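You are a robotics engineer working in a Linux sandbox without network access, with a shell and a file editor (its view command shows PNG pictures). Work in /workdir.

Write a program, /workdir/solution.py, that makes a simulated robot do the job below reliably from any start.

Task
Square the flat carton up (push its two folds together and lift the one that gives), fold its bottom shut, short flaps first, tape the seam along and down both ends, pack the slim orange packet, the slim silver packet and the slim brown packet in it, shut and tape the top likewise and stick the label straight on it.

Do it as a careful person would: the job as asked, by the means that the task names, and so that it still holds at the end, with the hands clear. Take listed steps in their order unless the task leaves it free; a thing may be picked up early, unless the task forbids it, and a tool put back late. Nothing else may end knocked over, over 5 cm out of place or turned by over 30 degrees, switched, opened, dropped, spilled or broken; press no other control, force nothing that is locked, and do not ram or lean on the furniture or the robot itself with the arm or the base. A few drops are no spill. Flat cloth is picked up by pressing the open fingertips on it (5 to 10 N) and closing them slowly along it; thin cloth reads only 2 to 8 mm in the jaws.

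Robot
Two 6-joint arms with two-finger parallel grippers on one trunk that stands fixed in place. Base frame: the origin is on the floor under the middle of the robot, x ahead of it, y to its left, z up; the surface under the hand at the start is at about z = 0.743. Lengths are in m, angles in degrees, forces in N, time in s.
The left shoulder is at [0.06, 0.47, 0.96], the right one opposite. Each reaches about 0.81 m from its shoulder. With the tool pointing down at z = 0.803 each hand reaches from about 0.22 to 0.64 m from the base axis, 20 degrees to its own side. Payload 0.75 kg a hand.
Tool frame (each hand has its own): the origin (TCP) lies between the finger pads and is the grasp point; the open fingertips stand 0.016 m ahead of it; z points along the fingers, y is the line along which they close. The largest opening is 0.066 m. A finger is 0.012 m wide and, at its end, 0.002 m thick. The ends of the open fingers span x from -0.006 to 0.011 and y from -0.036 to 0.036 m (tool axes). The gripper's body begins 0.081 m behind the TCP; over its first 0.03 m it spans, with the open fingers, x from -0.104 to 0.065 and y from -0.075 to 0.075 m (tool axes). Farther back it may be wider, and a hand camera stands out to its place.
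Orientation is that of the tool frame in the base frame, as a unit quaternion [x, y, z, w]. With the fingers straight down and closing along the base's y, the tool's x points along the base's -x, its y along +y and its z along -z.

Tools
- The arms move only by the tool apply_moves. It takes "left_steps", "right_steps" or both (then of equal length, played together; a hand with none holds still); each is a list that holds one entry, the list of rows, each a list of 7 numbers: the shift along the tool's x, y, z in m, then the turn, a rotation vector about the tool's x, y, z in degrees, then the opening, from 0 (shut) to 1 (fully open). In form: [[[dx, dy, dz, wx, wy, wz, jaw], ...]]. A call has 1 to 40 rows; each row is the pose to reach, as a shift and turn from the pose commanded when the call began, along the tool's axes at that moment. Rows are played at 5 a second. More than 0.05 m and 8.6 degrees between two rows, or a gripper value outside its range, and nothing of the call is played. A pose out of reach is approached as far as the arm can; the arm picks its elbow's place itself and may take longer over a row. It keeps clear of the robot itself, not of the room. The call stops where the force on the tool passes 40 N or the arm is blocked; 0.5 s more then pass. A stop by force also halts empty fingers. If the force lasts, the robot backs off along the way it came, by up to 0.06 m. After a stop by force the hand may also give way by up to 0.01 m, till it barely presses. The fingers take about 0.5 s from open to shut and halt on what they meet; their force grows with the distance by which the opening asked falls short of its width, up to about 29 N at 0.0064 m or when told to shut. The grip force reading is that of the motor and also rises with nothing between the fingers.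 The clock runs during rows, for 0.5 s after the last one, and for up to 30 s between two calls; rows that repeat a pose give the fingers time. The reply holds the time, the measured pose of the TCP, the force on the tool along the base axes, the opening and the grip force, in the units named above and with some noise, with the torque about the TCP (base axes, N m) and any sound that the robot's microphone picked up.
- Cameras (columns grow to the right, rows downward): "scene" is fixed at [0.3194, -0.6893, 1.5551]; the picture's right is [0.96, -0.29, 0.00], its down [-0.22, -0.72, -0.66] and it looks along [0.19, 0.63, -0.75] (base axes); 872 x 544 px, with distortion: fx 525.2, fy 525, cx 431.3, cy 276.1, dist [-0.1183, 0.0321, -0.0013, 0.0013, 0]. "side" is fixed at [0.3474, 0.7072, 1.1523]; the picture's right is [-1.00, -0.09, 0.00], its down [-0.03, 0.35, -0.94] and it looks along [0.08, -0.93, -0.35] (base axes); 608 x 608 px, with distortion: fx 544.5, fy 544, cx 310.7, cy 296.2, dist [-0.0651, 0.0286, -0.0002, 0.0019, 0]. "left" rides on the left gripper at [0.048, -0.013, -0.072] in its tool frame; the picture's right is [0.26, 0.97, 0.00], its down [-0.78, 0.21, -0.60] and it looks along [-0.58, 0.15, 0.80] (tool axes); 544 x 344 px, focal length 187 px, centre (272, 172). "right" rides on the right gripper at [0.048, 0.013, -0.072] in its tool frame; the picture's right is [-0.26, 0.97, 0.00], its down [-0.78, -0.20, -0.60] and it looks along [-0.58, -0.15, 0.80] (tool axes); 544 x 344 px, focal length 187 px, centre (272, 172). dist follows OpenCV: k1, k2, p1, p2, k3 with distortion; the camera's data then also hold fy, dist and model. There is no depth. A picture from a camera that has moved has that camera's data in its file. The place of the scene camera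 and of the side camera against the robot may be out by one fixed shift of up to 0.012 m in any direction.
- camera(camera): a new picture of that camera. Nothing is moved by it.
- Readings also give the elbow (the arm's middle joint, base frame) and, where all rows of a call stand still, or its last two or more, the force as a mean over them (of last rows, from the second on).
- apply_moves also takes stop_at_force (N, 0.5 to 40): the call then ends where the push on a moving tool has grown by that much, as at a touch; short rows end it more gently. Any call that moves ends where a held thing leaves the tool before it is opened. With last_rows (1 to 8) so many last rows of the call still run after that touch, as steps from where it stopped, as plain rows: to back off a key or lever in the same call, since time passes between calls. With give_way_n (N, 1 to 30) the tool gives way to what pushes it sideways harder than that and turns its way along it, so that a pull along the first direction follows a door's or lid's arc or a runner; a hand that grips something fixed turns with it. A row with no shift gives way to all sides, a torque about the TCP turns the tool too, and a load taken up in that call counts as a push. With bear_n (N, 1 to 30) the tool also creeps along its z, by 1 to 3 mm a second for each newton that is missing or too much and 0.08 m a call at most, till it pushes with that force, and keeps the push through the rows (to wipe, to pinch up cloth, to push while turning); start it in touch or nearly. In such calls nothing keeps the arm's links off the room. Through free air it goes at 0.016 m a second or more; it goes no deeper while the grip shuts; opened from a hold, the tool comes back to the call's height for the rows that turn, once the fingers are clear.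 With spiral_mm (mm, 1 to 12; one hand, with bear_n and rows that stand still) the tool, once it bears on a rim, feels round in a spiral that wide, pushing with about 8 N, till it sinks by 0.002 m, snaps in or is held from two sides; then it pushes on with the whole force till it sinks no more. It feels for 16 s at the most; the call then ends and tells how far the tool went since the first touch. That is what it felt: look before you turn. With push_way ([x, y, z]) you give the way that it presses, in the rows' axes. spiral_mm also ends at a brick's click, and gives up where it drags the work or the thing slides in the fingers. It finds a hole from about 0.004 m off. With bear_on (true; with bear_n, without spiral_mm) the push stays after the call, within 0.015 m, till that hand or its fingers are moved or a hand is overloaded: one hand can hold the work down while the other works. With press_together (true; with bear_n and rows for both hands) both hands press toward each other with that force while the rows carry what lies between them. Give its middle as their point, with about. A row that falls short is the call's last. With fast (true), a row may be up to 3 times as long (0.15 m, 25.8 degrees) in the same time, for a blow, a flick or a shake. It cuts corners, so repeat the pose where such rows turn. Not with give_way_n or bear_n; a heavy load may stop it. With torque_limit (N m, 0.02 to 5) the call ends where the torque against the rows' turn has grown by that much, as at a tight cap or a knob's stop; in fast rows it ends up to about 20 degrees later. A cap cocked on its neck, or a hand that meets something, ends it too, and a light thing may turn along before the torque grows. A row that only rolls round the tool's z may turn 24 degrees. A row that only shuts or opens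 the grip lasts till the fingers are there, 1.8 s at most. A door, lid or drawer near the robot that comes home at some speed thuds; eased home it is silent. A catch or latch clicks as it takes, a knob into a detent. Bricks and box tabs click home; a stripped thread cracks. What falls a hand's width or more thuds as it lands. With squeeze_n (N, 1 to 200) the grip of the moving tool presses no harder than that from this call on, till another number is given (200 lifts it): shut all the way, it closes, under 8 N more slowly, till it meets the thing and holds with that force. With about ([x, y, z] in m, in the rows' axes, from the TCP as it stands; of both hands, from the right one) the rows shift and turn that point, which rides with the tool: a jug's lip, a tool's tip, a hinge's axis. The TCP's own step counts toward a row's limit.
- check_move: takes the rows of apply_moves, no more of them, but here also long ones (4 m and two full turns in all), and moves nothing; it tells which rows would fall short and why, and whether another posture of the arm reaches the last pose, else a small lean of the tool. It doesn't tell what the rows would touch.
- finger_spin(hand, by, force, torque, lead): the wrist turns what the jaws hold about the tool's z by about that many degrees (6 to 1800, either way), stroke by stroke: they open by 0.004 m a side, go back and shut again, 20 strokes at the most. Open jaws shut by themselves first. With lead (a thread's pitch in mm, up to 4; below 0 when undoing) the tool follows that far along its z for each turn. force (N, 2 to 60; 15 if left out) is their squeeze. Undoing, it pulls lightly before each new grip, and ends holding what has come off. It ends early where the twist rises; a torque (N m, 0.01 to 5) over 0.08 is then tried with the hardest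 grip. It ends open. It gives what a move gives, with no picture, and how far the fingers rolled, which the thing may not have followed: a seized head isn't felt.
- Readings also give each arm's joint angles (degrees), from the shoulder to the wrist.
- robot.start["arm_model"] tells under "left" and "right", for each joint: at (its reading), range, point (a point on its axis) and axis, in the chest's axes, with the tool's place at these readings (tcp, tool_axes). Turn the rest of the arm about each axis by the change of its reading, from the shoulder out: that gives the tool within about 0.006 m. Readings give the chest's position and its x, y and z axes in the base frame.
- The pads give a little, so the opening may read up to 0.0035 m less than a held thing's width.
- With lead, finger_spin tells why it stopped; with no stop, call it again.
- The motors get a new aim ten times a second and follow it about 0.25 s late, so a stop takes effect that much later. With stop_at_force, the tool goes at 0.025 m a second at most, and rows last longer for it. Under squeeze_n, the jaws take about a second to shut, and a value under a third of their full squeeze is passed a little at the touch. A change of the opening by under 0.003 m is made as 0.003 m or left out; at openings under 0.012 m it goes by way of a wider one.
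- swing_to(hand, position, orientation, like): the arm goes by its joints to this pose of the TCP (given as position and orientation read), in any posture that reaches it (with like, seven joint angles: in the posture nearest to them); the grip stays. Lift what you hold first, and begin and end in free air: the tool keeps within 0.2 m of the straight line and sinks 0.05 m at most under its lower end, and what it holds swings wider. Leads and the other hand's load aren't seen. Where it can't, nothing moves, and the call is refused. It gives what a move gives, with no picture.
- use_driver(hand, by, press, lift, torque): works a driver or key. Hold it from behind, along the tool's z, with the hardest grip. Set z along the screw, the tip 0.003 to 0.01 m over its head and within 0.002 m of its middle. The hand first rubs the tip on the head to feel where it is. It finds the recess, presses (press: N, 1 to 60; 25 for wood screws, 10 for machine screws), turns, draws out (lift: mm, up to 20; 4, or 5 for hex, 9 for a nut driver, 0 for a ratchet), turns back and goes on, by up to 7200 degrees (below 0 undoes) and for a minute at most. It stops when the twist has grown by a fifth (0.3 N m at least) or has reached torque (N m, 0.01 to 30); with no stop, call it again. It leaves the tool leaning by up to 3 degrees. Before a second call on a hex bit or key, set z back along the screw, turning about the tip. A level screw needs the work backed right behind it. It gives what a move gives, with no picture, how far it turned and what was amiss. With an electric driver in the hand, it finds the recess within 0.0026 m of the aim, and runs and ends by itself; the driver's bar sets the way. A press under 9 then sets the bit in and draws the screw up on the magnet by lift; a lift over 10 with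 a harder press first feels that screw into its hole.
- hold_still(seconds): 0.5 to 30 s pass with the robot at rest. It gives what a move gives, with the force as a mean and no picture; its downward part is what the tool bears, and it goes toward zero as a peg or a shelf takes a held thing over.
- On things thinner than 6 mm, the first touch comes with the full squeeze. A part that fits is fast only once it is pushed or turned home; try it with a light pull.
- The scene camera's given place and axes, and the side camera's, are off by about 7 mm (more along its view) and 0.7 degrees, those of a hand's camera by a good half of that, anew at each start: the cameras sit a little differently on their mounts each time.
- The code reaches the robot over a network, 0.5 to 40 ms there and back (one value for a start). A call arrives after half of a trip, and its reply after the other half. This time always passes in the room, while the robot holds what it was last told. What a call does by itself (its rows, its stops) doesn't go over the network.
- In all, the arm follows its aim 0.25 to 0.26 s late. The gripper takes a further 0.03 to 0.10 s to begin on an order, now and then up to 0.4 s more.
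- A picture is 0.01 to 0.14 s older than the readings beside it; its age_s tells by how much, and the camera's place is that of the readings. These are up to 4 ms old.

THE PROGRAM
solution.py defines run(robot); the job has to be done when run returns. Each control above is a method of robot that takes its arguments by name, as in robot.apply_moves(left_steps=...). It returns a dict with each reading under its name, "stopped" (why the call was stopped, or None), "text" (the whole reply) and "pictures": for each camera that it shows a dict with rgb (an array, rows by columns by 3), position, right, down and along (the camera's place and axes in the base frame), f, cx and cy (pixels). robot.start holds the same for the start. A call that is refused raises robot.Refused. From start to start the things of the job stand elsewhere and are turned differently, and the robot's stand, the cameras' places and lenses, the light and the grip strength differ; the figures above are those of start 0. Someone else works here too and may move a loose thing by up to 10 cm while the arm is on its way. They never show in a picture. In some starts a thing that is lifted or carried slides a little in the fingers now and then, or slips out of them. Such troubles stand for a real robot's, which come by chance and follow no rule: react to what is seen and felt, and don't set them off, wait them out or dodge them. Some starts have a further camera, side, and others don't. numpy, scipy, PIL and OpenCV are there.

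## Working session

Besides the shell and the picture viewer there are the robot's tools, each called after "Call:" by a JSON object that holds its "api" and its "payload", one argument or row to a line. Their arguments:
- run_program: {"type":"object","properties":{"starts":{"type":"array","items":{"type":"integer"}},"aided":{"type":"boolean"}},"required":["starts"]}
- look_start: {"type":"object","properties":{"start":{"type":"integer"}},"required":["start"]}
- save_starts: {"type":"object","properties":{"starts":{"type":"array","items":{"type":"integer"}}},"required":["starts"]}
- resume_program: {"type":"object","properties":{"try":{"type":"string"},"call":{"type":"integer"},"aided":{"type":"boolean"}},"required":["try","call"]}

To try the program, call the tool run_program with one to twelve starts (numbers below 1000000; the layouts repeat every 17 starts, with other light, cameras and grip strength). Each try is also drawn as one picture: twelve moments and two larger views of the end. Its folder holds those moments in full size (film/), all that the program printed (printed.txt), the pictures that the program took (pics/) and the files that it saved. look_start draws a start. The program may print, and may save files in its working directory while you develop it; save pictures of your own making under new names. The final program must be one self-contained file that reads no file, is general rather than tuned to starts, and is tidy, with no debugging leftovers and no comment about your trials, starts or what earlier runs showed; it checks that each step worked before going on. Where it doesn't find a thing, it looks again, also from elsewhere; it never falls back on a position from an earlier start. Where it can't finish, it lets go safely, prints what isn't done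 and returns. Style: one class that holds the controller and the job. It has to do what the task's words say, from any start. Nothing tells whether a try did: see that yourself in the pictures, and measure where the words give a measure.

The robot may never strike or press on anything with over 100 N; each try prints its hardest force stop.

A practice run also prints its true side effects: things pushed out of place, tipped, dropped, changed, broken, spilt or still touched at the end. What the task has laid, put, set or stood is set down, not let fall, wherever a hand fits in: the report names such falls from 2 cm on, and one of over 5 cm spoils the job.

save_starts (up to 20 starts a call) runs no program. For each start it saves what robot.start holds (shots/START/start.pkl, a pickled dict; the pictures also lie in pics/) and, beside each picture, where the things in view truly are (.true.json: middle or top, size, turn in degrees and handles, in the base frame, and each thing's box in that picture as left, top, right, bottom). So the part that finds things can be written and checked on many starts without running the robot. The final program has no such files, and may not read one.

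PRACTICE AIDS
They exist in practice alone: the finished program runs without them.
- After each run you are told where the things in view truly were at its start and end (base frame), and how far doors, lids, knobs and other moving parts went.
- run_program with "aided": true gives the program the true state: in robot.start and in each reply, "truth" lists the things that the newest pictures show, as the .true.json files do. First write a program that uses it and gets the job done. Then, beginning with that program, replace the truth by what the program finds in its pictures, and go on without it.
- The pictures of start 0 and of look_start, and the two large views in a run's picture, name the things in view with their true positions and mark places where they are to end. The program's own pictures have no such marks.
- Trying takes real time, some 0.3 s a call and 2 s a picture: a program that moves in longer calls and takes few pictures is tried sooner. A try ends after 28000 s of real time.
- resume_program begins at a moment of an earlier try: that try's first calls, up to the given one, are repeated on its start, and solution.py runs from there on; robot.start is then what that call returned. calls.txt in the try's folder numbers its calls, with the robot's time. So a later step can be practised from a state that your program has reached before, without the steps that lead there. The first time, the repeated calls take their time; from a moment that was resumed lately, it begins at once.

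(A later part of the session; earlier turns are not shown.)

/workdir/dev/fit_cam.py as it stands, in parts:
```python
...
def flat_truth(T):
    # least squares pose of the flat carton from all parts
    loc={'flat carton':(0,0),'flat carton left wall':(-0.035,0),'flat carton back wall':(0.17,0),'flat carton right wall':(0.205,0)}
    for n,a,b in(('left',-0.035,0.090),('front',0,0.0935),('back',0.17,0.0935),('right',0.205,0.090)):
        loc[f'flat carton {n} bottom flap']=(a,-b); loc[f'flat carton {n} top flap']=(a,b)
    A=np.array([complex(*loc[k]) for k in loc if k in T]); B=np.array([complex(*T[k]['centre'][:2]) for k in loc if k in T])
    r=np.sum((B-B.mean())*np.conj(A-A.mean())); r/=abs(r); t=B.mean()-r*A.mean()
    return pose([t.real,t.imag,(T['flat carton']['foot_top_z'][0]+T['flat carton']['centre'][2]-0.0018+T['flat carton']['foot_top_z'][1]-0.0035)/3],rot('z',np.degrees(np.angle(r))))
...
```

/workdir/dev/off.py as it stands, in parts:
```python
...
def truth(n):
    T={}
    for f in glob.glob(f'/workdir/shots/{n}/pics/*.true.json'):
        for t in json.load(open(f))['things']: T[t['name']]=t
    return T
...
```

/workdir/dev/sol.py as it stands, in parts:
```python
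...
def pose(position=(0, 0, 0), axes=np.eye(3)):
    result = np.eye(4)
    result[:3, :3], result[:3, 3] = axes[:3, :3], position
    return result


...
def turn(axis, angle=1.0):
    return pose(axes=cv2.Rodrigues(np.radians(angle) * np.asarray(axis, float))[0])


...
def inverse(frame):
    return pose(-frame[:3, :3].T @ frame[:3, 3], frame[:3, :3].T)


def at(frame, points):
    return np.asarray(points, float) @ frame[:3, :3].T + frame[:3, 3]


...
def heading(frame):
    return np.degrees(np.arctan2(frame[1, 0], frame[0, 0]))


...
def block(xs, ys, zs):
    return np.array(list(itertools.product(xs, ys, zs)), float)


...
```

```bash
cd /workdir; cat dev/devrun.py dev/dry.py dev/exp.py dev/off.py dev/outs.sh dev/show.py dev/last.sh; ls runs | tail -8
```

```text
"""dev wrapper round sol.CartonPacker: logging, truth comparison, checkpoints"""
import sys,os,re,pickle,time,traceback,types; sys.path.insert(0,'/workdir/dev')
import numpy as np
src=open('/workdir/dev/sol.py').read(); sol=types.ModuleType('sol'); exec(compile(src,'/workdir/dev/sol.py','exec'),sol.__dict__); globals().update({k:v for k,v in sol.__dict__.items() if k[0]!='_' and k!='run'})
np.set_printoptions(precision=3,suppress=True,linewidth=200,legacy='1.25')
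f0=lambda a,k=0:','.join('%.*f'%(k,x) for x in a)
class Dev(CartonPacker):
    def __init__(s,robot,state=None):
        CartonPacker.__init__(s,robot); s.n=0; s.T={}
        if state: s.__dict__.update(pickle.load(open('/workdir/runs/%s/state_%d.pkl'%state,'rb')))
        s.fake=robot.__class__.__name__=='Fake'; s.note(robot.start); s.logf=open('log.txt','w',buffering=1); open('sol_used.py','w').write(src)
    def note(s,r):
        for t in r.get('truth') or []: s.T[t['name']]=t
    def save(s,tag=''):
        pickle.dump({k:v for k,v in s.__dict__.items() if k not in('robot','reading','logf','fake') and not callable(v)},open(f'state_{s.n}.pkl','wb')); print('CK',s.n,tag,'t',s.reading['time_s'],s.ang())
    def ang(s):
        T=s.T
        if 'flat carton' not in T: return ''
        g=lambda n:'%.0f'%T['flat carton '+n]['now'] if 'flat carton '+n in T else '?'; t=T['flat carton']
        return f"c {f0(t['centre'],3)} y{t['yaw']:.0f} t{t['tilt']} w{g('left wall')} "+' '.join(e[0]+','.join(g(f'{n} {e} flap') for n in('left','right','front','back')) for e in('bottom','top'))
    def call(s,control,**kw):
        s.n+=1; r=CartonPacker.call(s,control,**kw); s.note(r)
        st=[f for f in traceback.extract_stack() if f.filename.endswith('sol.py') and f.name not in('play','call','<listcomp>')]
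        where=' '.join(f'{f.name}:{f.lineno}' for f in st[-2:-1])+' '+(st[-1].name if st else '')
        extra=[l for l in r['text'].split('\n') if not re.match(r'(left_|right_|chest|time_s|taken|stops so far|(left|right) joints allow)',l)]
        if control=='camera':
            pickle.dump(dict(name=kw['camera'],pic=r['pictures'][kw['camera']],reading={k:v for k,v in s.reading.items() if k not in('pictures','truth')},T=dict(s.T),cal=(s.zero_error,s.mount_error,s.cast)),open(f'v{s.n:03d}.pkl','wb')) if not s.fake else 0
            print(s.n,where,kw['camera'],file=s.logf)
        else:
            print(s.n,where,*[f"| {h[0]} e {f0((s.tool(h)-s.goal(h))[:3,3]*1000)} F {f0(r[h+'_wrist_force'])} w{s.width(h)*1000:.0f}" for h in HANDS if h+'_steps' in kw],'|',s.ang(),*extra,file=s.logf)
        for l in extra:
            if 'heard: rip' not in l: print('   >>',s.n,where,l[:200])
        return r
    def step(s,name,*a):
        for k in range(3):
            t=time.process_time(); ok=getattr(s,name)(*a,*([k] if 'attempt' in getattr(CartonPacker,name).__code__.co_varnames[:3] else [])); s.save(f'{name} {ok} cpu {time.process_time()-t:.0f}')
            if ok or s.fake: return
        raise RuntimeError('failed '+name)
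    def adjust(s,flat,views):
        F,a=CartonPacker.adjust(s,flat,views); print('  adjust',round(a,2),s.vs_flat(F),*[f0(s.zero_error[h],1) for h in HANDS]); return F,a
    def vs_flat(s,F):
        t=s.T.get('flat carton')
        return t and f"err {f0((F[:3,3]-t['centre']+[0,0,.0017])*1000)} {heading(F)-t['yaw']:.1f}"
    def search(s,*a,**k):
        r=CartonPacker.search(s,*a,**k); s.best=max(getattr(s,'best',-1),r[1]); return r
    def find_lying(s,skews):
        if s.fake: return 0
        s.best=-1; d=CartonPacker.find_lying(s,skews); print('  lying',s.n,s.vs_flat(s.flat),'skew',s.skew,'score %.2f'%s.best); return d
"""kinematic dry run of dev/exp.py on layouts: dry.py [layouts]"""
import sys,os,json,glob,re,pickle,traceback; sys.path.insert(0,'/workdir/dev')
from off import *
class Fake:
    class Refused(Exception): pass
    def __init__(s,start,state=None):
        s.layout=start%17; s.start=R(start%17).start; T=truth(start%17)
        s.q={h:np.delete(s.start[h+'_joint angles'],2) for h in HANDS}; s.cmd={h:tool_pose(h,s.q[h]) for h in HANDS}; s.jaw={h:1 for h in HANDS}; s.t=0
        if state:
            d=pickle.load(open(state,'rb')); T=d['T']; s.cmd=dict(d['ordered']); s.q={h:arm_joints(h,s.cmd[h]) for h in HANDS}
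        s.T=list(T.values()); s.pics=s.start['pictures']; s.start.update(s.reply()); s.start['pictures']=s.pics; s.warn=set(); s.trace=[]
    def reply(s):
        r=dict(stopped=None,text='time_s',time_s=round(s.t,1),truth=s.T,pictures={})
        for h in HANDS:
            r[h+'_position']=s.cmd[h][:3,3].tolist(); r[h+'_orientation']=Rotation.from_matrix(s.cmd[h][:3,:3]).as_quat().tolist(); r[h+'_joint angles']=np.insert(s.q[h],2,0).tolist()
            r[h+'_wrist_force']=[0,0,0]; r[h+'_ft_torque']=[0,0,0]; r[h+'_gripper_width']=s.jaw[h]*0.066; r[h+'_gripper_force']=0
        return r
    def apply_moves(s,**kw):
        st=[f for f in traceback.extract_stack() if f.filename.endswith('sol.py') and f.name not in('play','call','move','travel')]; where='/'.join(f'{f.name}:{f.lineno}' for f in st[-2:])
        A=dict(s.cmd); H=[h for h in HANDS if h+'_steps' in kw]; n=len(kw[H[0]+'_steps'][0]); assert n<=40
        for k in range(n):
            for h in H:
                r=kw[h+'_steps'][0][k]; T=A[h]@pose(r[:3],turn(r[3:6])); d,a=gap(s.cmd[h],T); s.cmd[h]=T
                if d>0.05 or a>8.6: raise s.Refused(f'row too long {d} {a}')
                q=arm_joints(h,T)
                if q is None: raise s.Refused('cmd out of reach')
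                if np.abs(q-s.q[h]).max()>22: s.warn.add(f'{where} {h} jump')
                s.q[h]=q; s.jaw[h]=r[6]
            B=[arm_balls(h,s.q[h],s.jaw[h]*.066) for h in HANDS]
            if (np.linalg.norm(B[0][:,None,:3]-B[1][:,:3],axis=2)-.75*(B[0][:,None,3]+B[1][:,3])).min()<0: s.warn.add(f'{where} arms touch')
            s.trace.append((where,dict(s.q),dict(s.jaw)))
        s.t+=0.5+0.2*n; return s.reply()
    def hold_still(s,seconds): s.t+=seconds; return s.reply()
    def camera(s,camera): return dict(text='taken',stopped=None,pictures={camera:s.pics[camera]},truth=s.T)
if __name__=='__main__':
    src=open('/workdir/dev/exp.py').read(); m=re.search(r"state=\('(\w+)',(\d+)\)",src)
    os.system('rm -rf /tmp/dry; mkdir -p /tmp/dry'); os.chdir('/tmp/dry'); out=sys.stdout
    for start in [int(m.group(1).split('start')[1])] if m else map(int,sys.argv[1:] or range(17)):
        sys.stdout=open('out.txt','w',buffering=1); g={}; exec(compile(src,'/workdir/dev/exp.py','exec'),g); f=Fake(start,m and f'/workdir/runs/{m.group(1)}/state_{m.group(2)}.pkl')
        try: g['run'](f); print(start,'ok',round(f.t),*f.warn,file=out,end='\n' if f.warn else '; ')
        except RuntimeError as e: print(start,e,[f'{x.name}:{x.lineno}' for x in traceback.extract_tb(e.__traceback__) if x.filename.endswith('sol.py')][:3],*f.warn,file=out)
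from devrun import *
def run(robot):
    p=Dev(robot)
    if p.fake:
        from fit_cam import flat_truth
        p.flat=flat_truth(p.T); p.sight_flat=lambda:(p.flat,[]); p.adjust=lambda *a:(p.flat,1); p.look=lambda *a:[]; p.cast={}
    p.step('survey'); p.step('open_up')
    if p.fake: p.skew=45
    p.step('square_up')
"""offline helpers for sol.py on old (core2) pictures"""
import sys,glob,json,pickle,time; sys.path.insert(0,'/workdir/dev')
import tools; from fit_cam import flat_truth; from montage import montage
from sol import *
np.set_printoptions(precision=3,suppress=True,linewidth=200)
class R:
    def __init__(s,n): s.start=pickle.load(open(f'/workdir/shots/{n}/start.pkl','rb'))
def truth(n):
    T={}
    for f in glob.glob(f'/workdir/shots/{n}/pics/*.true.json'):
        for t in json.load(open(f))['things']: T[t['name']]=t
    return T
def oldview(p,f):
    c=tools.load(f); p.reading={**{h+'_joint angles':np.insert(c['q'][h],2,0) for h in HANDS},**{h+'_gripper_width':c['width'][h] for h in HANDS}}
    v=p.digest(f.split('/')[-1].split('_')[1],c); v['truth']=c['truth']; return v
def draw(p,v,things,reach=.005,mask=True):
    im=v['rgb'][:,:,::-1].astype(np.uint8).copy(); e=p.eye(v)
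    if mask: im[v['robot']]=im[v['robot']]//2+np.uint8([60,0,40])
    for shape,F in things:
        for c,_ in shape:
            for u in project(v,e,at(F,outline(c,at(inverse(F),e[:3,3]),.004)[0])):
                if abs(u).max()<1e4: cv2.circle(im,tuple(u.astype(int)),0,(255,0,0),-1)
        for u in edge_matches(v,e,shape,F,reach)[1]: cv2.circle(im,tuple(u.astype(int)),1,(0,255,0),-1)
    return im
def view(run,n,p=None):
    d=pickle.load(open(f'/workdir/runs/{run}/v{n:03d}.pkl','rb'))
    p=p or CartonPacker(R(0)); p.zero_error,p.mount_error,p.cast=d['cal']; p.reading=d['reading']; v=p.digest(d['name'],d['pic']); v['truth']=d['T']; return p,v
n=$(ls /workdir/runs | tail -1 | cut -d_ -f1); for d in /workdir/runs/${1:-$n}_*; do echo "== $(basename $d)"; cat $d/out.txt; done
"""show.py run cols scale n n n -> v/m.png"""
import sys,pickle,cv2; from montage import montage
montage([cv2.resize(pickle.load(open(f'/workdir/runs/{sys.argv[1]}/v{int(n):03d}.pkl','rb'))['pic']['rgb'][:,:,::-1],(544,344),interpolation=cv2.INTER_AREA) for n in sys.argv[4:]],'/workdir/v/m.png',int(sys.argv[2]),float(sys.argv[3]))
ls -d /workdir/runs/* | tail -${1:-1} | head -1
033_start10
034_start10
035_start10
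036_start10
037_start0
037_start13
037_start2
037_start7
```

```bash
cd /workdir; cat dev/core2.py; for r in 010 017 018 023; do echo "=== $r"; cat runs/${r}_start10/exp_used.py; done
```

```text
from core import *
from fit_servo import grav,frames
Z=np.array([0,0,1.])
FRIC=np.array([.2,.68,.47,.24,.18,.35])
SAG=np.array([[0,0,0,0],[3.3,1.7,1.0,0.2],[0,1.7,0.7,0],[0,0,2.5,1.3],[0,0,1.6,0.6],[0,0,0,-0.8]])
SOFT=np.array([.68,.28,.38,.72,.15,4.5])
def sag(h,q): return (grav(h,q)*SAG).sum(1)
def mount(x): return pose(x[6:9]*0.001,Rot.from_rotvec(x[9:12],degrees=True).as_matrix())
class Bot2(Bot):
    KEEP=('push','f','cmd','jaw','n','T','m','cal','goal','qg','dirn','bias')
    def __init__(s,robot,start=None,state=None):
        s.push={h:np.zeros(3) for h in HANDS}; s.f={h:np.zeros(3) for h in HANDS}
        if start is not None:
            C=pickle.load(open('/workdir/dev/cal.pkl','rb')); s.cal={h:C[start,h] for h in HANDS}
        Bot.__init__(s,robot,state and '/workdir/runs/%s/state_%d.pkl'%state)
        if not state:
            s.qg={h:s.q(h)+s.cal[h][:6] for h in HANDS}; s.goal={h:s.true(h) for h in HANDS}
            s.dirn={h:np.zeros(6) for h in HANDS}; s.bias={h:np.zeros(6) for h in HANDS}
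    def save(s,tag=''):
        pickle.dump({k:getattr(s,k) for k in s.KEEP},open(f'state_{s.n}.pkl','wb')); print('CHECKPOINT',s.n,tag,'t',s.r['time_s']); pickle.dump(s.log,open('log.pkl','wb'))
    def tfk(s,h,q): return pose(s.cal[h][12:]*0.001)@fk(h,q)
    def tik(s,h,T,near=None): return ik(h,pose(-s.cal[h][12:]*0.001)@T,s.qg[h] if near is None else np.array(near))
    def true(s,h): return s.tfk(h,s.q(h)+s.cal[h][:6])
    def rep(s,tag='',hands=HANDS):
        for h in ([hands] if isinstance(hands,str) else hands):
            M=s.true(h); e=np.degrees(Rot.from_matrix(M[:3,:3]@s.goal[h][:3,:3].T).as_rotvec())
            f=lambda a,k=0:','.join('%.*f'%(k,x) for x in a)
            print(f'{s.n} {tag} {h[0]} p {f(M[:3,3],3)} e {f((M[:3,3]-s.goal[h][:3,3])*1000)} r {f(e,1)} F {f(s.force(h))} w {s.r[h+"_gripper_width"]*1000:.1f} q {f(s.q(h))}')
    def order(s,h,q):
        s.dirn[h]=np.clip(s.dirn[h]+(q-s.qg[h])/0.15,-1,1); s.qg[h]=q
        d=s.push[h]-s.f[h]; s.f[h]=s.f[h]+d*min(1,2.5/(np.linalg.norm(d)+1e-9))
        return fk(h,q-s.cal[h][:6]-sag(h,q)+FRIC*s.dirn[h]+s.bias[h]+s.give(h,q))
    def give(s,h,q):
        P,ax,_=frames(h,q); return SOFT*(np.cross(ax,fk(h,q)[:3,3]-P)@s.f[h])
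    def play(s,left=None,right=None,**kw):
        P={}
        for h,Ts in(('left',left),('right',right)):
            if Ts is None: continue
            P[h]=[]
            for T in Ts:
                q=s.tik(h,T)
                if q is None or np.abs(q-s.qg[h]).max()>40: raise RuntimeError(f'no ik {h} {T[:3,3]} {s.qg[h]} {q}')
                P[h].append(s.order(h,q))
            s.goal[h]=Ts[-1]
        ok=Bot.play(s,**P,**kw)
        if not ok:
            for h in HANDS:
                q=ik(h,s.cmd[h],s.q(h)); s.qg[h]=q+s.cal[h][:6]+sag(h,q)-FRIC*s.dirn[h]-s.bias[h]-s.give(h,q); s.goal[h]=s.tfk(h,s.qg[h])
        return ok
    def path(s,h,Ts,v=0.15,w=35,about=None):
        keep=s.cmd[h]; s.cmd[h]=s.goal[h]; out=Bot.path(s,h,Ts,v,min(w,35),about); s.cmd[h]=keep; return out
    def settle(s,*hands,n=1):
        for _ in range(n):
            for h in hands:
                e=s.qg[h]-s.q(h)-s.cal[h][:6]; d=np.where(np.abs(e)>0.15,np.sign(e),s.dirn[h])
                s.bias[h]=s.bias[h]+np.where(np.abs(e)>0.1,e*0.9,0); s.dirn[h]=d
            s.play(**{h:[s.goal[h]] for h in hands})
    def swing(s,h,T,near=None):
        q=s.tik(h,T,near)
        if q is None: raise RuntimeError(f'no ik {h} {T[:3,3]}')
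        C=s.order(h,q); s.goal[h]=T
        Bot.swing(s,h,C,q)
    def grip(s,h,j,rows=1,**kw): return s.play(**{h:[s.goal[h]]*rows},jaw=j,**kw)
    def pic(s,*cams,tag=''):
        import json
        for c in cams:
            p=Bot.pic(s,c,tag=tag); f=f'p{s.n:03d}_{c}_{tag}.json'; d=json.load(open(f)); d['raw']={k:d[k] for k in('position','right','down','along')}
            d['true']={h:s.true(h).tolist() for h in HANDS}
            if c in HANDS:
                C=pose(p['position'],Rot.from_matrix(np.stack([p['right'],p['down'],p['along']],1)).as_matrix())
                C=s.true(c)@inv(fk(c,s.q(c)))@C@mount(s.cal[c])
                d['position']=C[:3,3].tolist(); d['right'],d['down'],d['along']=C[:3,:3].T.tolist()
            json.dump(d,open(f,'w'))
    def wline(s,h,q1,n):
        q0=s.qg[h]; p0,p1=fk(h,q0)[:3,3],fk(h,q1)[:3,3]; out=[]
        for t in np.linspace(0,1,n+1):
            q=q0+(q1-q0)*t
            for _ in range(4):
                P,ax,_R=frames(h,q); p=fk(h,q)[:3,3]; J=np.cross(ax[:3],p-P[:3]).T
                q[:3]+=np.degrees(np.linalg.solve(J.T@J+1e-4*np.eye(3),J.T@(p0+(p1-p0)*t-p)))
            out.append(q)
        return out
    def jgo(s,left=None,right=None,near=None,w=35,v=0.17,**kw):
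        """straight TCP line, wrist joints interpolated"""
        P={}; Q={h:s.tik(h,T,near[h] if isinstance(near,dict) else near) for h,T in(('left',left),('right',right)) if T is not None}
        n=1
        for h,q in Q.items():
            if q is None: raise RuntimeError('no ik '+h)
            Ts=[fk(h,x) for x in s.wline(h,q,10)]; g=np.array([gap(A,B) for A,B in zip(Ts,Ts[1:])]).max(0)*10
            n=max(n,int(max(g[0]/(v*.2),g[1]/(w*.2),np.abs(q-s.qg[h]).max()/10))+1)
        for h,q in Q.items():
            P[h]=[s.order(h,x) for x in s.wline(h,q,n)[1:]]; s.goal[h]=s.tfk(h,q)
        return Bot.play(s,**P,**kw)
    def ang(s):
        g=lambda n:'%.0f'%s.T['flat carton '+n]['now'] if 'flat carton '+n in s.T else '?'
        t=s.T['flat carton']
        return f"c {t['centre']} yaw {t['yaw']} tilt {t['tilt']} wall {g('left wall')}/{g('right wall')} "+' '.join(e+' '+','.join(g(f'{n} {e} flap') for n in('left','right','front','back')) for e in('bottom','top'))
def gun_truth(t,guess):
    from scipy.optimize import least_squares
    c=np.array(t['centre']); h=np.array(t['handles'][0])
    def res(x):
        R=Rot.from_rotvec(x).as_matrix()@guess[:3,:3]; X=R[:,0]; y=np.radians(t['yaw'])
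        return np.r_[(R@[-.0927,-.0178,0]-(h-c))*1000/.4,(np.degrees(np.arccos(np.clip(R[2,2],-1,1)))-t['tilt'])/.3,(X[1]*np.cos(y)-X[0]*np.sin(y))*57/(.3*np.hypot(*X[:2])+.01),(np.abs(R[2])@t['size']-np.ptp(t['foot_top_z']))*1000/.6]
    R=Rot.from_rotvec(least_squares(res,np.zeros(3)).x).as_matrix()@guess[:3,:3]
    return pose(c,R)@shift(z=-.029)
=== 010
from core2 import *
from fit_cam import flat_truth
def run(robot):
    b=Bot2(robot,state=('008_start10',17)); T=b.T
    def frame():
        F=flat_truth(T); F[2,3]=0.745; b.m.update(F=F); return F[:3,3],F[:3,0],F[:3,1]
    c,u,v=frame()
    def tip(a,z,lean,y=0):
        d=-Z*np.cos(np.radians(lean))-u*np.sin(np.radians(lean))
        return pose(c+u*a+Z*z,aim(d,x=-v))@shift(-0.003,-y,-0.016)
    ang=lambda:180-T['flat carton back wall']['now']
    def rep(): print(b.n,'zl %.1f zr %.1f'%((at(b.true('left'),[0.003,0,0.016])[2]-c[2])*1000,(at(b.true('right'),[0.003,-0.033,0.016])[2]-c[2])*1000),b.force('left').round(),b.force('right').round(),'ang',ang(),'tilt',T['flat carton']['tilt'])
    for z0 in(0.0095,0.011,0.008):
        b.go(left=tip(-0.124,0.001,-35),right=tip(0.297,z0,18,-0.033),v=0.04); rep()
        for k in range(1,5):
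            b.go(left=tip(-0.122+k*0.005,0.001+k*0.002,-35),right=tip(0.291-k*0.007,z0+k*0.001,18,-0.033),v=0.04); rep()
            if ang()>6: break
        for j in range(1,5):
            if ang()>6: break
            b.go(left=tip(-0.122+k*0.005+j*0.003,0.009,-35),right=tip(0.291-k*0.007-j*0.003,z0+0.004+j*0.004,18,-0.033),v=0.04); rep()
        if ang()>6: break
        b.go(left=tip(-0.122,0.002,-35),right=tip(0.29,0.01,18,-0.033),v=0.06)
        b.go(left=tip(-0.13,0.002,-35),right=tip(0.31,0.01,18,-0.033),v=0.06); c,u,v=frame()
    b.pic('side','right'); b.save()
    if ang()<6 and not hasattr(robot,'dry'): return
    def arc(a,push): return tip(0.12+0.17*np.cos(np.radians(a))-push,0.003+0.17*np.sin(np.radians(a))-push*0.1,18+max(0,a-20)*0.35,-0.033)
    for a0,a1 in((ang(),45),(45,60),(60,81),(81,96)):
        if a0>a1-3: continue
        b.go(left=tip(-0.116,0.001,-35),right=[arc(a,0.012) for a in np.arange(a0+3,a1+1,3)],v=0.06); rep()
    b.pic('scene','side','left'); b.save()
    for a in(90,80,70,60,50): b.go(right=arc(a,0.003),v=0.06); rep()
    b.hold(5); b.pic('scene'); b.carton(); b.save()
=== 017
from core2 import *
def run(robot):
    b=Bot2(robot,state=('011_start10',45)); T=b.T
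    def frame():
        t=T['flat carton']; F=pose([*t['centre'][:2],0.745],rot('z',t['yaw'])); b.m['F']=F; return F[:3,3],F[:3,0],F[:3,1]
    def tip(a,z,lean,y=0):
        d=-Z*np.cos(np.radians(lean))-u*np.sin(np.radians(lean))
        return pose(c+u*a+Z*z,aim(d,x=-v))@shift(-0.003,-y,-0.016)
    ang=lambda:round(180-T['flat carton back wall']['now'],1)
    def rep(t=''): print(b.n,t,b.force('right').round(),'ang',ang(),'tilt',T['flat carton']['tilt'],T['flat carton']['centre'],T['flat carton']['yaw'])
    def hook(a,lean): s,k=np.sin(np.radians(a)),np.cos(np.radians(a)); return tip(0.12+0.16*k+0.001*s,0.003+0.16*s,lean,-0.033)
    def top(a,press): s,k=np.sin(np.radians(a)),np.cos(np.radians(a)); return tip(0.061+0.17*k,0.006+0.17*s-press,10,0.033)
    for target,wait in((100,20),(135,0.5),(155,0.5),(168,0.5)):
        c,u,v=frame(); a0=min(ang(),95)
        b.go(left=[tip(-0.14,0.05,-35),tip(-0.122,0.001,-35)],right=[shift(*u*0.02+Z*0.03)@hook(a0,25),shift(*u*0.02)@hook(a0,25)],v=0.1)
        b.go(right=[hook(a,25) for a in np.linspace(a0,100,8)]+[top(100,0.008)],v=0.06); rep('pressed')
        b.go(left=[tip(-0.17,0.06,-35),tip(-0.3,0.16,-35)]); rep('left gone')
        for a1 in np.arange(100,target+1,17)[1:].tolist()+[target]:
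            b.go(right=[top(a,0.008) for a in(a1-8,a1)],v=0.06); rep(a1)
        b.hold(wait); b.pic('scene')
        b.go(right=[top(a,0.006) for a in np.linspace(target,90,8)],v=0.06); rep('back')
        b.go(right=shift(*u*0.08+Z*0.04)@b.goal['right'],v=0.05); b.hold(2); rep('released'); b.save()
        if ang()>100: break
=== 018
from core2 import *
def run(robot):
    b=Bot2(robot,state=('017_start10',65)); T=b.T
    t=T['flat carton']; C=pose([*t['centre'][:2],0.745+0.088],rot('z',t['yaw']))@shift(0.006)
    def hands(C,out,up,tilt):
        return {h:C@pose([sg*(0.123+out),0,up],aim([-sg*np.cos(np.radians(tilt)),0,-np.sin(np.radians(tilt))],x=[0,0,-1]))@shift(-0.003,0,-0.016) for h,sg in(('left',-1),('right',1))}
    b.go(right=shift(0,-0.05,0.05)@b.goal['right'])
    b.jgo(**hands(C,0.07,0.12,30),jaw=1,near={'left':[30,46,102,116,74,-150],'right':[8,42,115,97,87,-150]}); b.rep()
    b.go(**hands(C,0.02,0.02,12)); b.go(**hands(C,0,0.02,12),v=0.05); b.rep(); print(b.ang())
    b.push={'left':C[:3,0]*6,'right':-C[:3,0]*6}; b.play(**{h:[x]*3 for h,x in b.goal.items()}); b.rep(); b.pic('scene'); print(b.ang())
    C1=shift(z=0.09)@C
    b.go(**hands(C1,0,0.02,0),v=0.1); b.rep(); print(b.ang())
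    C2=pose([0.43,-0.08,C1[2,3]],rot('z',-90)@rot('x',-90))
    b.go(**hands(C2,0,0.02,0),v=0.1,w=30); b.rep(); b.pic('scene'); print(b.ang())
    C2[2,3]=0.745+0.137
    b.go(**hands(C2,0,0.02,0),v=0.04); b.rep(); print(b.ang())
    b.push={h:np.zeros(3) for h in HANDS}; b.play(**{h:[x]*3 for h,x in b.goal.items()})
    b.go(**hands(C2,0.05,0.02,0),v=0.08); b.pic('side','scene'); print(b.ang()); b.m['C']=C2; b.save()
    for k,t in T.items():
        if 'carton' in k: print(t)
=== 023
from core2 import *
S=lambda a:np.sin(np.radians(a)); K=lambda a:np.cos(np.radians(a))
def run(robot):
    b=Bot2(robot,state=('021_start10',104)); T=b.T
    B=pose([0.426,-0.08,0.932],rot('z',-89))
    b.push={h:np.zeros(3) for h in HANDS}
    pin=lambda a,z=0:B@turn('z',a)@pose([0.03,-0.0865,0.075+z],aim([-S(20),0,-K(20)],x=[1,0,0]))
    b.go(left=shift(0,0.02,0.08)@b.goal['left'],right=shift(0,-0.02,0.1)@b.goal['right'])
    b.go(left=shift(0,0.15,0.0)@b.goal['left'])
    b.jgo(right=pin(0,0.06),jaw=0.8); b.go(right=pin(0)); b.grip('right',0,squeeze_n=12); b.rep('','right')
    b.go(right=[pin(a,0.002) for a in range(0,66,5)]); b.rep('','right'); print(b.ang())
    b.grip('right',0.8); b.go(right=pin(65,0.06)); print(b.ang()); b.save()
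    t=T['flat carton']; B=pose([*t['centre'][:2],0.932],rot('z',t['yaw']))@shift(0,0.0865)
    if robot.__class__.__name__=='Fake': B=pose([0.433,-0.0875,0.932],rot('z',-26))
    b.m['B']=B
    def tip(h,p,roll,lean,y=0):
        sg=1 if h=='left' else -1
        return B@pose(p,rot('x',-sg*roll)@aim([S(lean),0,-K(lean)],x=[-1,0,0]))@shift(-0.003,-y,-0.016)
    def long(a,r=0.045,off=0.003):
        return {h:tip(h,[-0.04,sg*(0.087-r*S(a)+off*K(a)),r*K(a)+off*S(a)],np.interp(a,[0,90],ro),le) for h,sg,ro,le in(('left',1,[40,15],35),('right',-1,[50,45],0))}
    def fold(a0,a1,**k):
        P=[long(a,**k) for a in np.linspace(a0,a1,4)]
        b.go(**{h:[p[h] for p in P] for h in HANDS},v=0.08); print(a1,b.force('left'),b.force('right'),b.ang())
    b.jgo(**long(0,r=0.12,off=0.05),jaw=0,squeeze_n=200); b.go(**long(0,off=0.02)); b.rep()
    for a in(0,30,60): fold(a,a+30)
    fold(90,100); b.pic('scene'); fold(100,15); b.hold(1); print(b.ang())
    fold(15,60); fold(60,98); b.hold(28); print(b.ang()); fold(98,30); b.hold(1); print(b.ang()); b.pic('scene'); b.save()
    fold(30,60); fold(60,98)
    b.go(left=tip('left',[-0.04,0.04,-0.003],12,35,0.03),jaw=0.9,v=0.02); b.rep(); print(b.ang())
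    b.push['left']=-Z*6
    b.go(left=tip('left',[-0.04,0.04,0.003],0,35,0.03),w=15); b.rep(); print(b.ang())
    b.go(right=shift(0,-0.1,0.05)@b.goal['right']); print(b.ang()); b.pic('scene','side','left'); b.save()
```

```bash
cd /workdir; for r in 034 026 030 032 033 035 036; do echo "=== $r"; cat runs/${r}_start10/exp_used.py; done
```

```text
=== 034
from core2 import *
S=lambda a:np.sin(np.radians(a)); K=lambda a:np.cos(np.radians(a))
def run(robot):
    b=Bot2(robot,state=('033_start10',188)); T=b.T
    B=pose([0.441,-0.088,0.848],rot('z',-20))
    def short(h,a,r=0.05,off=0.003):
        sg=-1 if h=='left' else 1
        lean=np.interp(a,[0,60,150],[30,25,5]) if h=='left' else -18
        return B@pose([sg*(0.122-r*S(a)+off*K(a)),sg*np.interp(a,[45,100],[0,0.015]),-0.004+r*K(a)+off*S(a)],rot('x',sg*15)@aim([-sg*S(lean),0,-K(lean)],x=[0,-sg,0]))@shift(-0.003,0,-0.016)
    def fold(a0,a1,f=4):
        a0=dict(zip(HANDS,np.broadcast_to(a0,2))); a1=dict(zip(HANDS,np.broadcast_to(a1,2)))
        b.push={h:B[:3,:3]@np.array([-sg*K(a1[h]),0,-S(a1[h])])*f for h,sg in(('left',-1),('right',1))}
        b.go(**{h:[short(h,a,np.interp(a,[0,60,120],[.07,.06,.045])) for a in np.linspace(a0[h],a1[h],5)] for h in HANDS},v=0.08); print(b.r['time_s'],list(a1.values()),b.force('left').round(),b.force('right').round(),b.ang())
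    b.jgo(**{h:short(h,0,.13,.04) for h in HANDS},jaw=0,near=[40,30,70,0,70,0]); b.go(**{h:short(h,0,.07,.03) for h in HANDS}); b.rep()
    for a in(0,30,60): fold(a,a+30)
    A=(116,133); fold(90,A); b.pic('scene'); b.rep()
    for n in(0,.33,.67,1,2,4):
        for k in range(int(np.ceil(n))): b.hold(30*min(1,n))
        print(b.ang()); fold(A,50,0); b.hold(2); print('rest',n,b.ang()); fold(50,A)
    fold(A,30,0)
    for k in range(4): b.hold(30); print('free',b.ang())
=== 026
from core2 import *
S=lambda a:np.sin(np.radians(a)); K=lambda a:np.cos(np.radians(a))
def run(robot):
    b=Bot2(robot,state=('023_start10',112)); T=b.T
    def box():
        t=T['flat carton']; b.m['B']=pose([*t['centre'][:2],0.932],rot('z',t['yaw']))@shift(0,0.0865); return b.m['B']
    B=box()
    def tip(h,p,roll,lean,y=0):
        sg=1 if h=='left' else -1
        return B@pose(p,rot('x',-sg*roll)@aim([S(lean),0,-K(lean)],x=[-1,0,0]))@shift(-0.003,-y,-0.016)
    def long(h,a,r=0.068,off=0.003):
        sg,ro,le=(1,[40,15],35) if h=='left' else (-1,[50,45],0)
        return tip(h,[-0.04,sg*(0.087-r*S(a)+off*K(a)),r*K(a)+off*S(a)],np.interp(a,[0,90],ro),le)
    def fold(a0,a1,f=4):
        b.push={h:B[:3,:3]@np.array([0,-sg*K(a1),-S(a1)])*f for h,sg in(('left',1),('right',-1))}
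        b.go(**{h:[long(h,a,np.interp(a,[45,90],[.068,.055])) for a in np.linspace(a0,a1,4)] for h in HANDS},v=0.08); print(a1,b.force('left'),b.force('right'),b.ang())
    b.jgo(**{h:long(h,0,r=0.12,off=0.05) for h in HANDS},jaw=0,squeeze_n=200); b.go(**{h:long(h,0,off=0.02) for h in HANDS}); b.rep()
    for a in(0,15,30,45,60,75): fold(a,a+15)
    b.rep(); b.pic('scene'); b.save()
    if min(T['flat carton %s bottom flap'%k]['now'] for k in('front','back'))<70 and robot.__class__.__name__!='Fake': return
    B=box()
    b.go(left=tip('left',[-0.04,0.04,0.003],12,35,0.0),v=0.04); b.rep(); print(b.ang())
    b.go(left=tip('left',[-0.04,0.035,0.003],12,35,0.033),jaw=1,v=0.06); b.rep(); print(b.ang())
    b.push['left']=-Z*10
    b.go(left=tip('left',[-0.04,0.035,0.003],0,35,0.033),w=15); b.rep(); print(b.ang())
    b.push['right']=Z*0
    b.go(right=shift(0,-0.1,0.05)@b.goal['right']); print(b.ang()); b.pic('scene','side','left'); box(); b.save()
    G=pose([0.498,-0.405,0.745],rot('z',2))
    hold=pose([-0.058,-0.018,0.023],aim([S(8),0,-K(8)],x=[-1,0,0]))
    b.jgo(right=shift(z=0.15)@G@hold,jaw=0.7); b.jgo(right=G@hold,v=0.1); b.rep('','right'); b.grip('right',0)
    b.jgo(right=shift(z=0.25)@G@hold,v=0.1); b.rep('','right')
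    hold=hold@turn('y',-32); b.m['hold']=hold; B=box()
    def gun(x,z,pitch): return B@pose([x,0,z],aim([0,-1,0],x=[K(pitch),0,-S(pitch)]))@shift(-0.1415,0.0505,-0.029)@hold
    b.push['right']=Z*1
    b.jgo(right=shift(0,-0.1,0)@gun(0.17,0.03,85)); b.go(right=gun(0.16,-0.045,85)); b.rep('','right')
    b.pic('scene','side','left'); print(T.get('red tape gun'),at(b.true('right')@inv(hold),[0,0,0.029])); print(b.ang()); b.save()
=== 030
from core2 import *
S=lambda a:np.sin(np.radians(a)); K=lambda a:np.cos(np.radians(a))
R=[0.1415,-0.0505,0.029]
def run(robot):
    b=Bot2(robot,state=('026_start10',128)); T=b.T; B=b.m['B']; dry=robot.__class__.__name__=='Fake'
    G=pose([0.498,-0.405,0.745],rot('z',2))
    grasp=G@pose([-.058,-0.018,0.023],rot('z',-4)@aim([S(10),0,-K(10)],x=[1,0,0])); near=[5,20,110,0,40,-150]
    b.jgo(right=shift(z=0.15)@grasp,jaw=0.7,near=near); b.jgo(right=grasp,v=0.1); b.rep('','right'); b.grip('right',0)
    up=pose([.42,-.42,1.07],aim([0,0,-1],x=grasp[:3,0])); b.jgo(right=up,v=0.1); b.m.update(up=up,grasp=grasp)
    hold=pose([-.058,-0.018,0.023],aim([S(52),0,-K(52)],x=[1,0,1]))
    def measure():
        h=hold if dry else inv(gun_truth(T['red tape gun'],b.true('right')@inv(hold)))@b.true('right'); print('hold',(h[:3,3]*1000).round(),np.degrees(np.arctan2(h[0,2],-h[2,2])).round(1)); b.m['hold']=h; return h
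    b.pic('right'); hold=measure()
    def gun(x,z,pitch): return B@pose([x,0,z],aim([0,-1,0],x=[K(pitch),0,-S(pitch)]))@shift(-0.1415,0.0505,-0.029)@hold
    def tip(p,roll,lean,y=0): return B@pose(p,rot('x',-roll)@aim([S(lean),0,-K(lean)],x=[-1,0,0]))@shift(-0.003,-y,-0.016)
    def rep(t=''):
        H=b.true('right'); G=H@inv(hold) if dry else gun_truth(T['red tape gun'],H@inv(hold))
        print(b.n,t,'fk',(at(inv(B)@H@inv(hold),R)*1000).round(),'true',(at(inv(B)@G,R)*1000).round(),'rot',Rot.from_matrix((hold@inv(H)@G)[:3,:3]).as_rotvec(degrees=True).round(),'F',(B[:3,:3].T@b.force('right')).round(),'M',(B[:3,:3].T@b.r['right_ft_torque']).round(2)[1],T['flat carton']['centre'][:2],b.q('right').round()[3:])
    def go(x,z,f,pitch=80):
        b.push['right']=Z*3+B[:3,:3]@np.array(f,float); b.go(right=[gun(x,z,pitch)]*3,v=0.08,about=at(inv(hold),R)); rep((round(x,3),round(z,3),pitch))
    b.push['right']=Z*3
    b.jgo(right=shift(0,-0.1,0)@gun(0.17,0.0,80)); b.go(right=gun(0.16,-0.045,80)); hold=measure(); b.pic('side','left','right'); b.save()
    go(.135,-.045,[0,0,0]); go(.11,-.045,[-6,0,0]); go(.125,-.01,[-3,0,1]); go(.13,.016,[0,0,1]); go(.11,.016,[0,0,0]); go(.1,.014,[0,0,-4]); go(.05,.014,[0,0,-4]); b.pic('side','left')
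    b.push['left']=Z*0
    b.go(left=[tip([-.04,.035,.02],0,35,.033)]*4); print(b.ang())
    b.go(left=tip([-.04,.065,.02],40,35),jaw=0); b.push['left']=-Z*10; b.go(left=[tip([-.04,.065,.002],40,35)]*4); print(b.ang()); b.save()
    for x,p in((0,70),(-.06,60),(-.11,50)): go(x,0.014,[0,0,-4],p)
    b.pic('side'); go(-.13,.016,[0,0,0],45); go(-.142,0,[0,0,0],40); go(-.142,-.045,[0,0,0],35); b.pic('scene')
    go(-.135,-.045,[3,0,0],35);go(-.12,-.045,[6,0,0],35); b.pic('side','scene'); b.save()
    for p in(50,60,70): go(-.135,-.045,[3,0,0],p)
    b.pic('side'); go(-.17,-.045,[0,0,0],70); go(-.2,0,[0,0,0],70); b.pic('side','scene'); print(b.ang()); b.save()
=== 032
from core2 import *
S=lambda a:np.sin(np.radians(a)); K=lambda a:np.cos(np.radians(a))
R=[0.1415,-0.0505,0.029]
def run(robot):
    b=Bot2(robot,state=('030_start10',150)); T=b.T; B=b.m['B']; dry=robot.__class__.__name__=='Fake'
    hold=b.m['hold']
    def measure():
        h=hold if dry else inv(gun_truth(T['red tape gun'],b.true('right')@inv(hold)))@b.true('right'); print('hold',(h[:3,3]*1000).round(),np.degrees(np.arctan2(h[0,2],-h[2,2])).round(1)); b.m['hold']=h; return h
    def gun(x,z,pitch): return B@pose([x,0,z],aim([0,-1,0],x=[K(pitch),0,-S(pitch)]))@shift(-0.1415,0.0505,-0.029)@hold
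    def tip(p,roll,lean,y=0): return B@pose(p,rot('x',-roll)@aim([S(lean),0,-K(lean)],x=[-1,0,0]))@shift(-0.003,-y,-0.016)
    def rep(t=''):
        H=b.true('right'); G=H@inv(hold) if dry else gun_truth(T['red tape gun'],H@inv(hold))
        print(b.n,t,'fk',(at(inv(B)@H@inv(hold),R)*1000).round(),'true',(at(inv(B)@G,R)*1000).round(),'rot',Rot.from_matrix((hold@inv(H)@G)[:3,:3]).as_rotvec(degrees=True).round(),'F',(B[:3,:3].T@b.force('right')).round(),'M',(B[:3,:3].T@b.r['right_ft_torque']).round(2)[1],T['flat carton']['centre'][:2],b.q('right').round()[3:])
    def go(x,z,f,pitch=80):
        b.push['right']=Z*3+B[:3,:3]@np.array(f,float); b.go(right=[gun(x,z,pitch)]*3,v=0.08,about=at(inv(hold),R)); rep((round(x,3),round(z,3),pitch))
    go(-.10,0.014,[0,0,-4],50); go(-.125,0.014,[0,0,-4],45); go(-.13,0.016,[0,0,0],30); b.save()
    go(-.142,0.01,[0,0,0],15); go(-.14,0.0,[0,0,0],12)
    go(-.13,0,[4,0,0],12);go(-.125,0,[7,0,0],12); go(-.125,-.01,[7,0,0],12); go(-.125,-.02,[7,0,0],12); go(-.125,-.035,[7,0,0],12); b.save()
    for x in(-.23,): go(x,-.02,[0,0,0],50)
    b.jgo(right=shift(0,-.16,.05)@b.goal['right']); b.pic('scene'); print(b.ang())
    b.jgo(right=shift(z=.05)@b.m['up'],near=[5,20,110,0,40,-150]); b.jgo(right=b.m['grasp'],v=.08); b.push['right']=Z*0; b.grip('right',.7,3); b.jgo(right=shift(z=0.15)@b.m['grasp']); print(T['red tape gun'])
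    b.push['left']=Z*0; b.go(left=[tip([-.04,.065,.02],40,35)]*4+[tip([-.04,.15,.05],40,35)]); b.pic('scene'); print(b.ang()); b.save()
=== 033
from core2 import *
S=lambda a:np.sin(np.radians(a)); K=lambda a:np.cos(np.radians(a))
R=[0.1415,-0.0505,0.029]
def run(robot):
    b=Bot2(robot,state=('032_start10',160)); T=b.T; B=b.m['B']; dry=robot.__class__.__name__=='Fake'
    hold=b.m['hold']
    def measure():
        h=hold if dry else inv(gun_truth(T['red tape gun'],b.true('right')@inv(hold)))@b.true('right'); print('hold',(h[:3,3]*1000).round(),np.degrees(np.arctan2(h[0,2],-h[2,2])).round(1)); b.m['hold']=h; return h
    def gun(x,z,pitch): return B@pose([x,0,z],aim([0,-1,0],x=[K(pitch),0,-S(pitch)]))@shift(-0.1415,0.0505,-0.029)@hold
    def tip(p,roll,lean,y=0): return B@pose(p,rot('x',-roll)@aim([S(lean),0,-K(lean)],x=[-1,0,0]))@shift(-0.003,-y,-0.016)
    def rep(t=''):
        H=b.true('right'); G=H@inv(hold) if dry else gun_truth(T['red tape gun'],H@inv(hold))
        print(b.n,t,'fk',(at(inv(B)@H@inv(hold),R)*1000).round(),'true',(at(inv(B)@G,R)*1000).round(),'rot',Rot.from_matrix((hold@inv(H)@G)[:3,:3]).as_rotvec(degrees=True).round(),'F',(B[:3,:3].T@b.force('right')).round(),'M',(B[:3,:3].T@b.r['right_ft_torque']).round(2)[1],T['flat carton']['centre'][:2],b.q('right').round()[3:])
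    def go(x,z,f,pitch=80):
        b.push['right']=Z*3+B[:3,:3]@np.array(f,float); b.go(right=[gun(x,z,pitch)]*3,v=0.08,about=at(inv(hold),R)); rep((round(x,3),round(z,3),pitch))
    for p in(22,32,42,52): go(-.118,-.025,[7,0,0],p)
    for x in(-.23,): go(x,-.02,[0,0,0],50)
    b.jgo(right=shift(0,-.16,.05)@b.goal['right']); b.pic('scene'); print(b.ang())
    b.jgo(right=shift(z=.05)@b.m['up'],near=[5,20,110,0,40,-150]); b.jgo(right=b.m['grasp'],v=.08); b.push['right']=Z*0; b.grip('right',.7,3); b.jgo(right=shift(z=0.15)@b.m['grasp']); print(T['red tape gun'])
    b.push['left']=Z*0; b.go(left=[tip([-.04,.065,.02],40,35)]*4+[tip([-.04,.15,.05],40,35)]); b.pic('scene'); print(b.ang()); b.save()

    t=T['flat carton']; C=pose([*t['centre'][:2],0.881],rot('z',t['yaw']))@shift(0,0.0865)
    def hands(C,out,tilt=0):
        return {h:C@pose([0,sg*(0.088+out),0],aim([0,-sg*K(tilt),-S(tilt)],x=[0,0,1]))@shift(-0.003,0,-0.016) for h,sg in(('left',1),('right',-1))}
    b.jgo(**hands(shift(z=.08)@C,0.07,25),jaw=1); b.rep()
    b.go(**hands(C,0.02,20)); b.go(**hands(C,0,20),v=0.05); b.rep(); print(b.ang())
    b.push={'left':-C[:3,1]*6,'right':C[:3,1]*6}; b.play(**{h:[x]*3 for h,x in b.goal.items()}); b.pic('scene')
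    C1=shift(z=0.07)@C; b.go(**hands(C1,0),v=0.1); print(b.ang())
    for a in(-90,-180):
        C2=pose([.44,-.09,C1[2,3]],rot('z',-20)@rot('y',a)); b.go(**hands(C2,0),v=0.1,w=30); b.rep(); print(b.ang())
    C2[2,3]=0.745+0.053
    b.go(**hands(C2,0,-30),v=0.06); b.rep(); print(b.ang()); b.pic('scene')
    b.push={h:np.zeros(3) for h in HANDS}; b.play(**{h:[x]*3 for h,x in b.goal.items()})
    b.go(**hands(C2,0.04,-30),v=0.08); b.jgo(**hands(shift(z=.15)@C2,.07,-40)); b.pic('scene'); print(b.ang()); b.save()
=== 035
from core2 import *
S=lambda a:np.sin(np.radians(a)); K=lambda a:np.cos(np.radians(a))
def run(robot):
    b=Bot2(robot,state=('033_start10',173)); T=b.T
    t=T['flat carton']; B=pose([*t['centre'][:2],0.934],rot('z',t['yaw']))@shift(0,0.0865); b.m['B']=B
    t=T['label']; L=pose(t['centre'],rot('z',t['yaw']+90))
    def pinch(L,tilt): return L@pose([-.04,0,0],aim([K(tilt),0,-S(tilt)],x=[0,-1,0]))@shift(-.003,0,-.016)
    def rep(s): print(b.n,s,b.force('left').round(),b.r['left_ft_torque'],b.r['left_gripper_width'],T['label']['centre'],T['label']['yaw'],T['label']['tilt'],T['label']['foot_top_z'],T['label feeder']['centre'])
    b.go(left=shift(0,.1,.03)@b.goal['left'])
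    b.jgo(left=pinch(L@shift(-.05,0,.06),35),jaw=.45); b.go(left=pinch(L@shift(-.04),20)); b.rep('','left'); b.pic('left')
    b.go(left=pinch(L,20),v=.05); b.pic('left'); b.rep('','left'); b.grip('left',0); b.pic('left','side'); rep('shut'); b.save()
    for z in(.015,.03,.05,.08,.12,.2):
        b.go(left=pinch(L@shift(0,0,z),15),v=.05); b.pic('left' if z<.2 else 'side'); rep(z)
    b.pic('scene','left'); b.save()
=== 036
from core2 import *
S=lambda a:np.sin(np.radians(a)); K=lambda a:np.cos(np.radians(a))
def run(robot):
    b=Bot2(robot,state=('035_start10',196)); T=b.T; B=b.m['B']; L=B@shift(0,-.038)
    def pinch(x,z,tilt): return L@pose([x,0,z],aim([K(tilt),0,-S(tilt)],x=[0,-1,0]))@shift(-.003,0,-.016)
    def press(x,y,z): return L@pose([x,y,z],rot('x',25)@aim([0,0,-1],x=[0,-1,0]))@shift(-.003,0,-.016)
    def rep(s): print(b.n,s,b.force('left').round(),b.force('right').round(),b.r['left_ft_torque'],(at(inv(L),T['label']['centre'])*1000).round(),T['label']['yaw'],T['label']['tilt'],T['label']['foot_top_z'],T['flat carton']['yaw'])
    b.jgo(left=pinch(-.027,.08,15)); b.pic('left'); rep('over')
    for x,z,t in((-.027,.048,15),(-.032,.035,16),(-.037,.02,18),(-.04,.006,22)):
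        b.go(left=pinch(x,z,t),v=.05); b.pic('left'); rep(z)
    b.jgo(right=press(.03,0,.08),jaw=0); b.go(right=press(.03,0,0),v=.06); b.push['right']=-Z*5; b.go(right=[press(.03,0,0)]*3); b.pic('right','scene'); rep('pressed'); b.save()
    b.go(left=pinch(-.04,.012,22),jaw=.2); b.pic('left'); rep('open')
    b.go(left=pinch(-.09,.015,22),v=.05); b.pic('left'); rep('back')
    b.go(left=pinch(-.16,.06,30)); b.pic('left','right'); rep('away'); b.save()
    b.go(right=press(-.05,0,0),v=.05); b.pic('left'); rep('wiped')
    b.go(right=press(.05,0,0),v=.05); b.push['right']=Z*0; b.go(right=press(.05,0,.1)); b.pic('left','right','scene'); rep('done'); b.save()
```

```bash
cd /workdir/dev; nproc; tail -3 ../runs/037_start7/log.txt | cut -c1-260; cat > /tmp/a.py <<'E'
from off import *
for n in range(17):
    T=truth(n); F=flat_truth(T); s=f"{n} c{F[:2,3].round(2)} y{heading(F):.0f} "
    for k,t in T.items():
        if 'packet' in k or 'feeder' in k:
            P=pose(t['centre'],turn(Z,t['yaw'])); c=at(inverse(F)@P,block(*[(-x/2,x/2) for x in t['size']])); i=c[:,0].argmax()
            s+=f"| {k.split()[1][:3]} u{c[i,0]:.3f} v{c[:,1].min():.2f}..{c[:,1].max():.2f} "
    print(s)
T=truth(7); print(T['label feeder'],T['label'],[k for k in T])
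E
PYTHONPATH=. python3 /tmp/a.py
```

```text
2
158 find_lying:590 look right
159 find_lying:590 look scene
160 open_up:635 move | l e 8,-5,28 F -2,2,6 w0 | r e 3,4,6 F 0,-0,-1 w66 | c 0.424,-0.011,0.732 y-103 t0 w2 b0,-0,0,0 t0,-0,0,0 stopped in row 5 (left hand): the force on the tool passed its limit at 43 N (the readings are from after the stop); the commanded pTraceback (most recent call last):
  File "/tmp/a.py", line 1, in <module>
    from off import *
  File "/workdir/dev/off.py", line 3, in <module>
    import tools; from fit_cam import flat_truth; from montage import montage
    ^^^^^^^^^^^^
  File "/workdir/dev/tools.py", line 2, in <module>
    import json,cv2,numpy as np
ModuleNotFoundError: No module named 'cv2'
```

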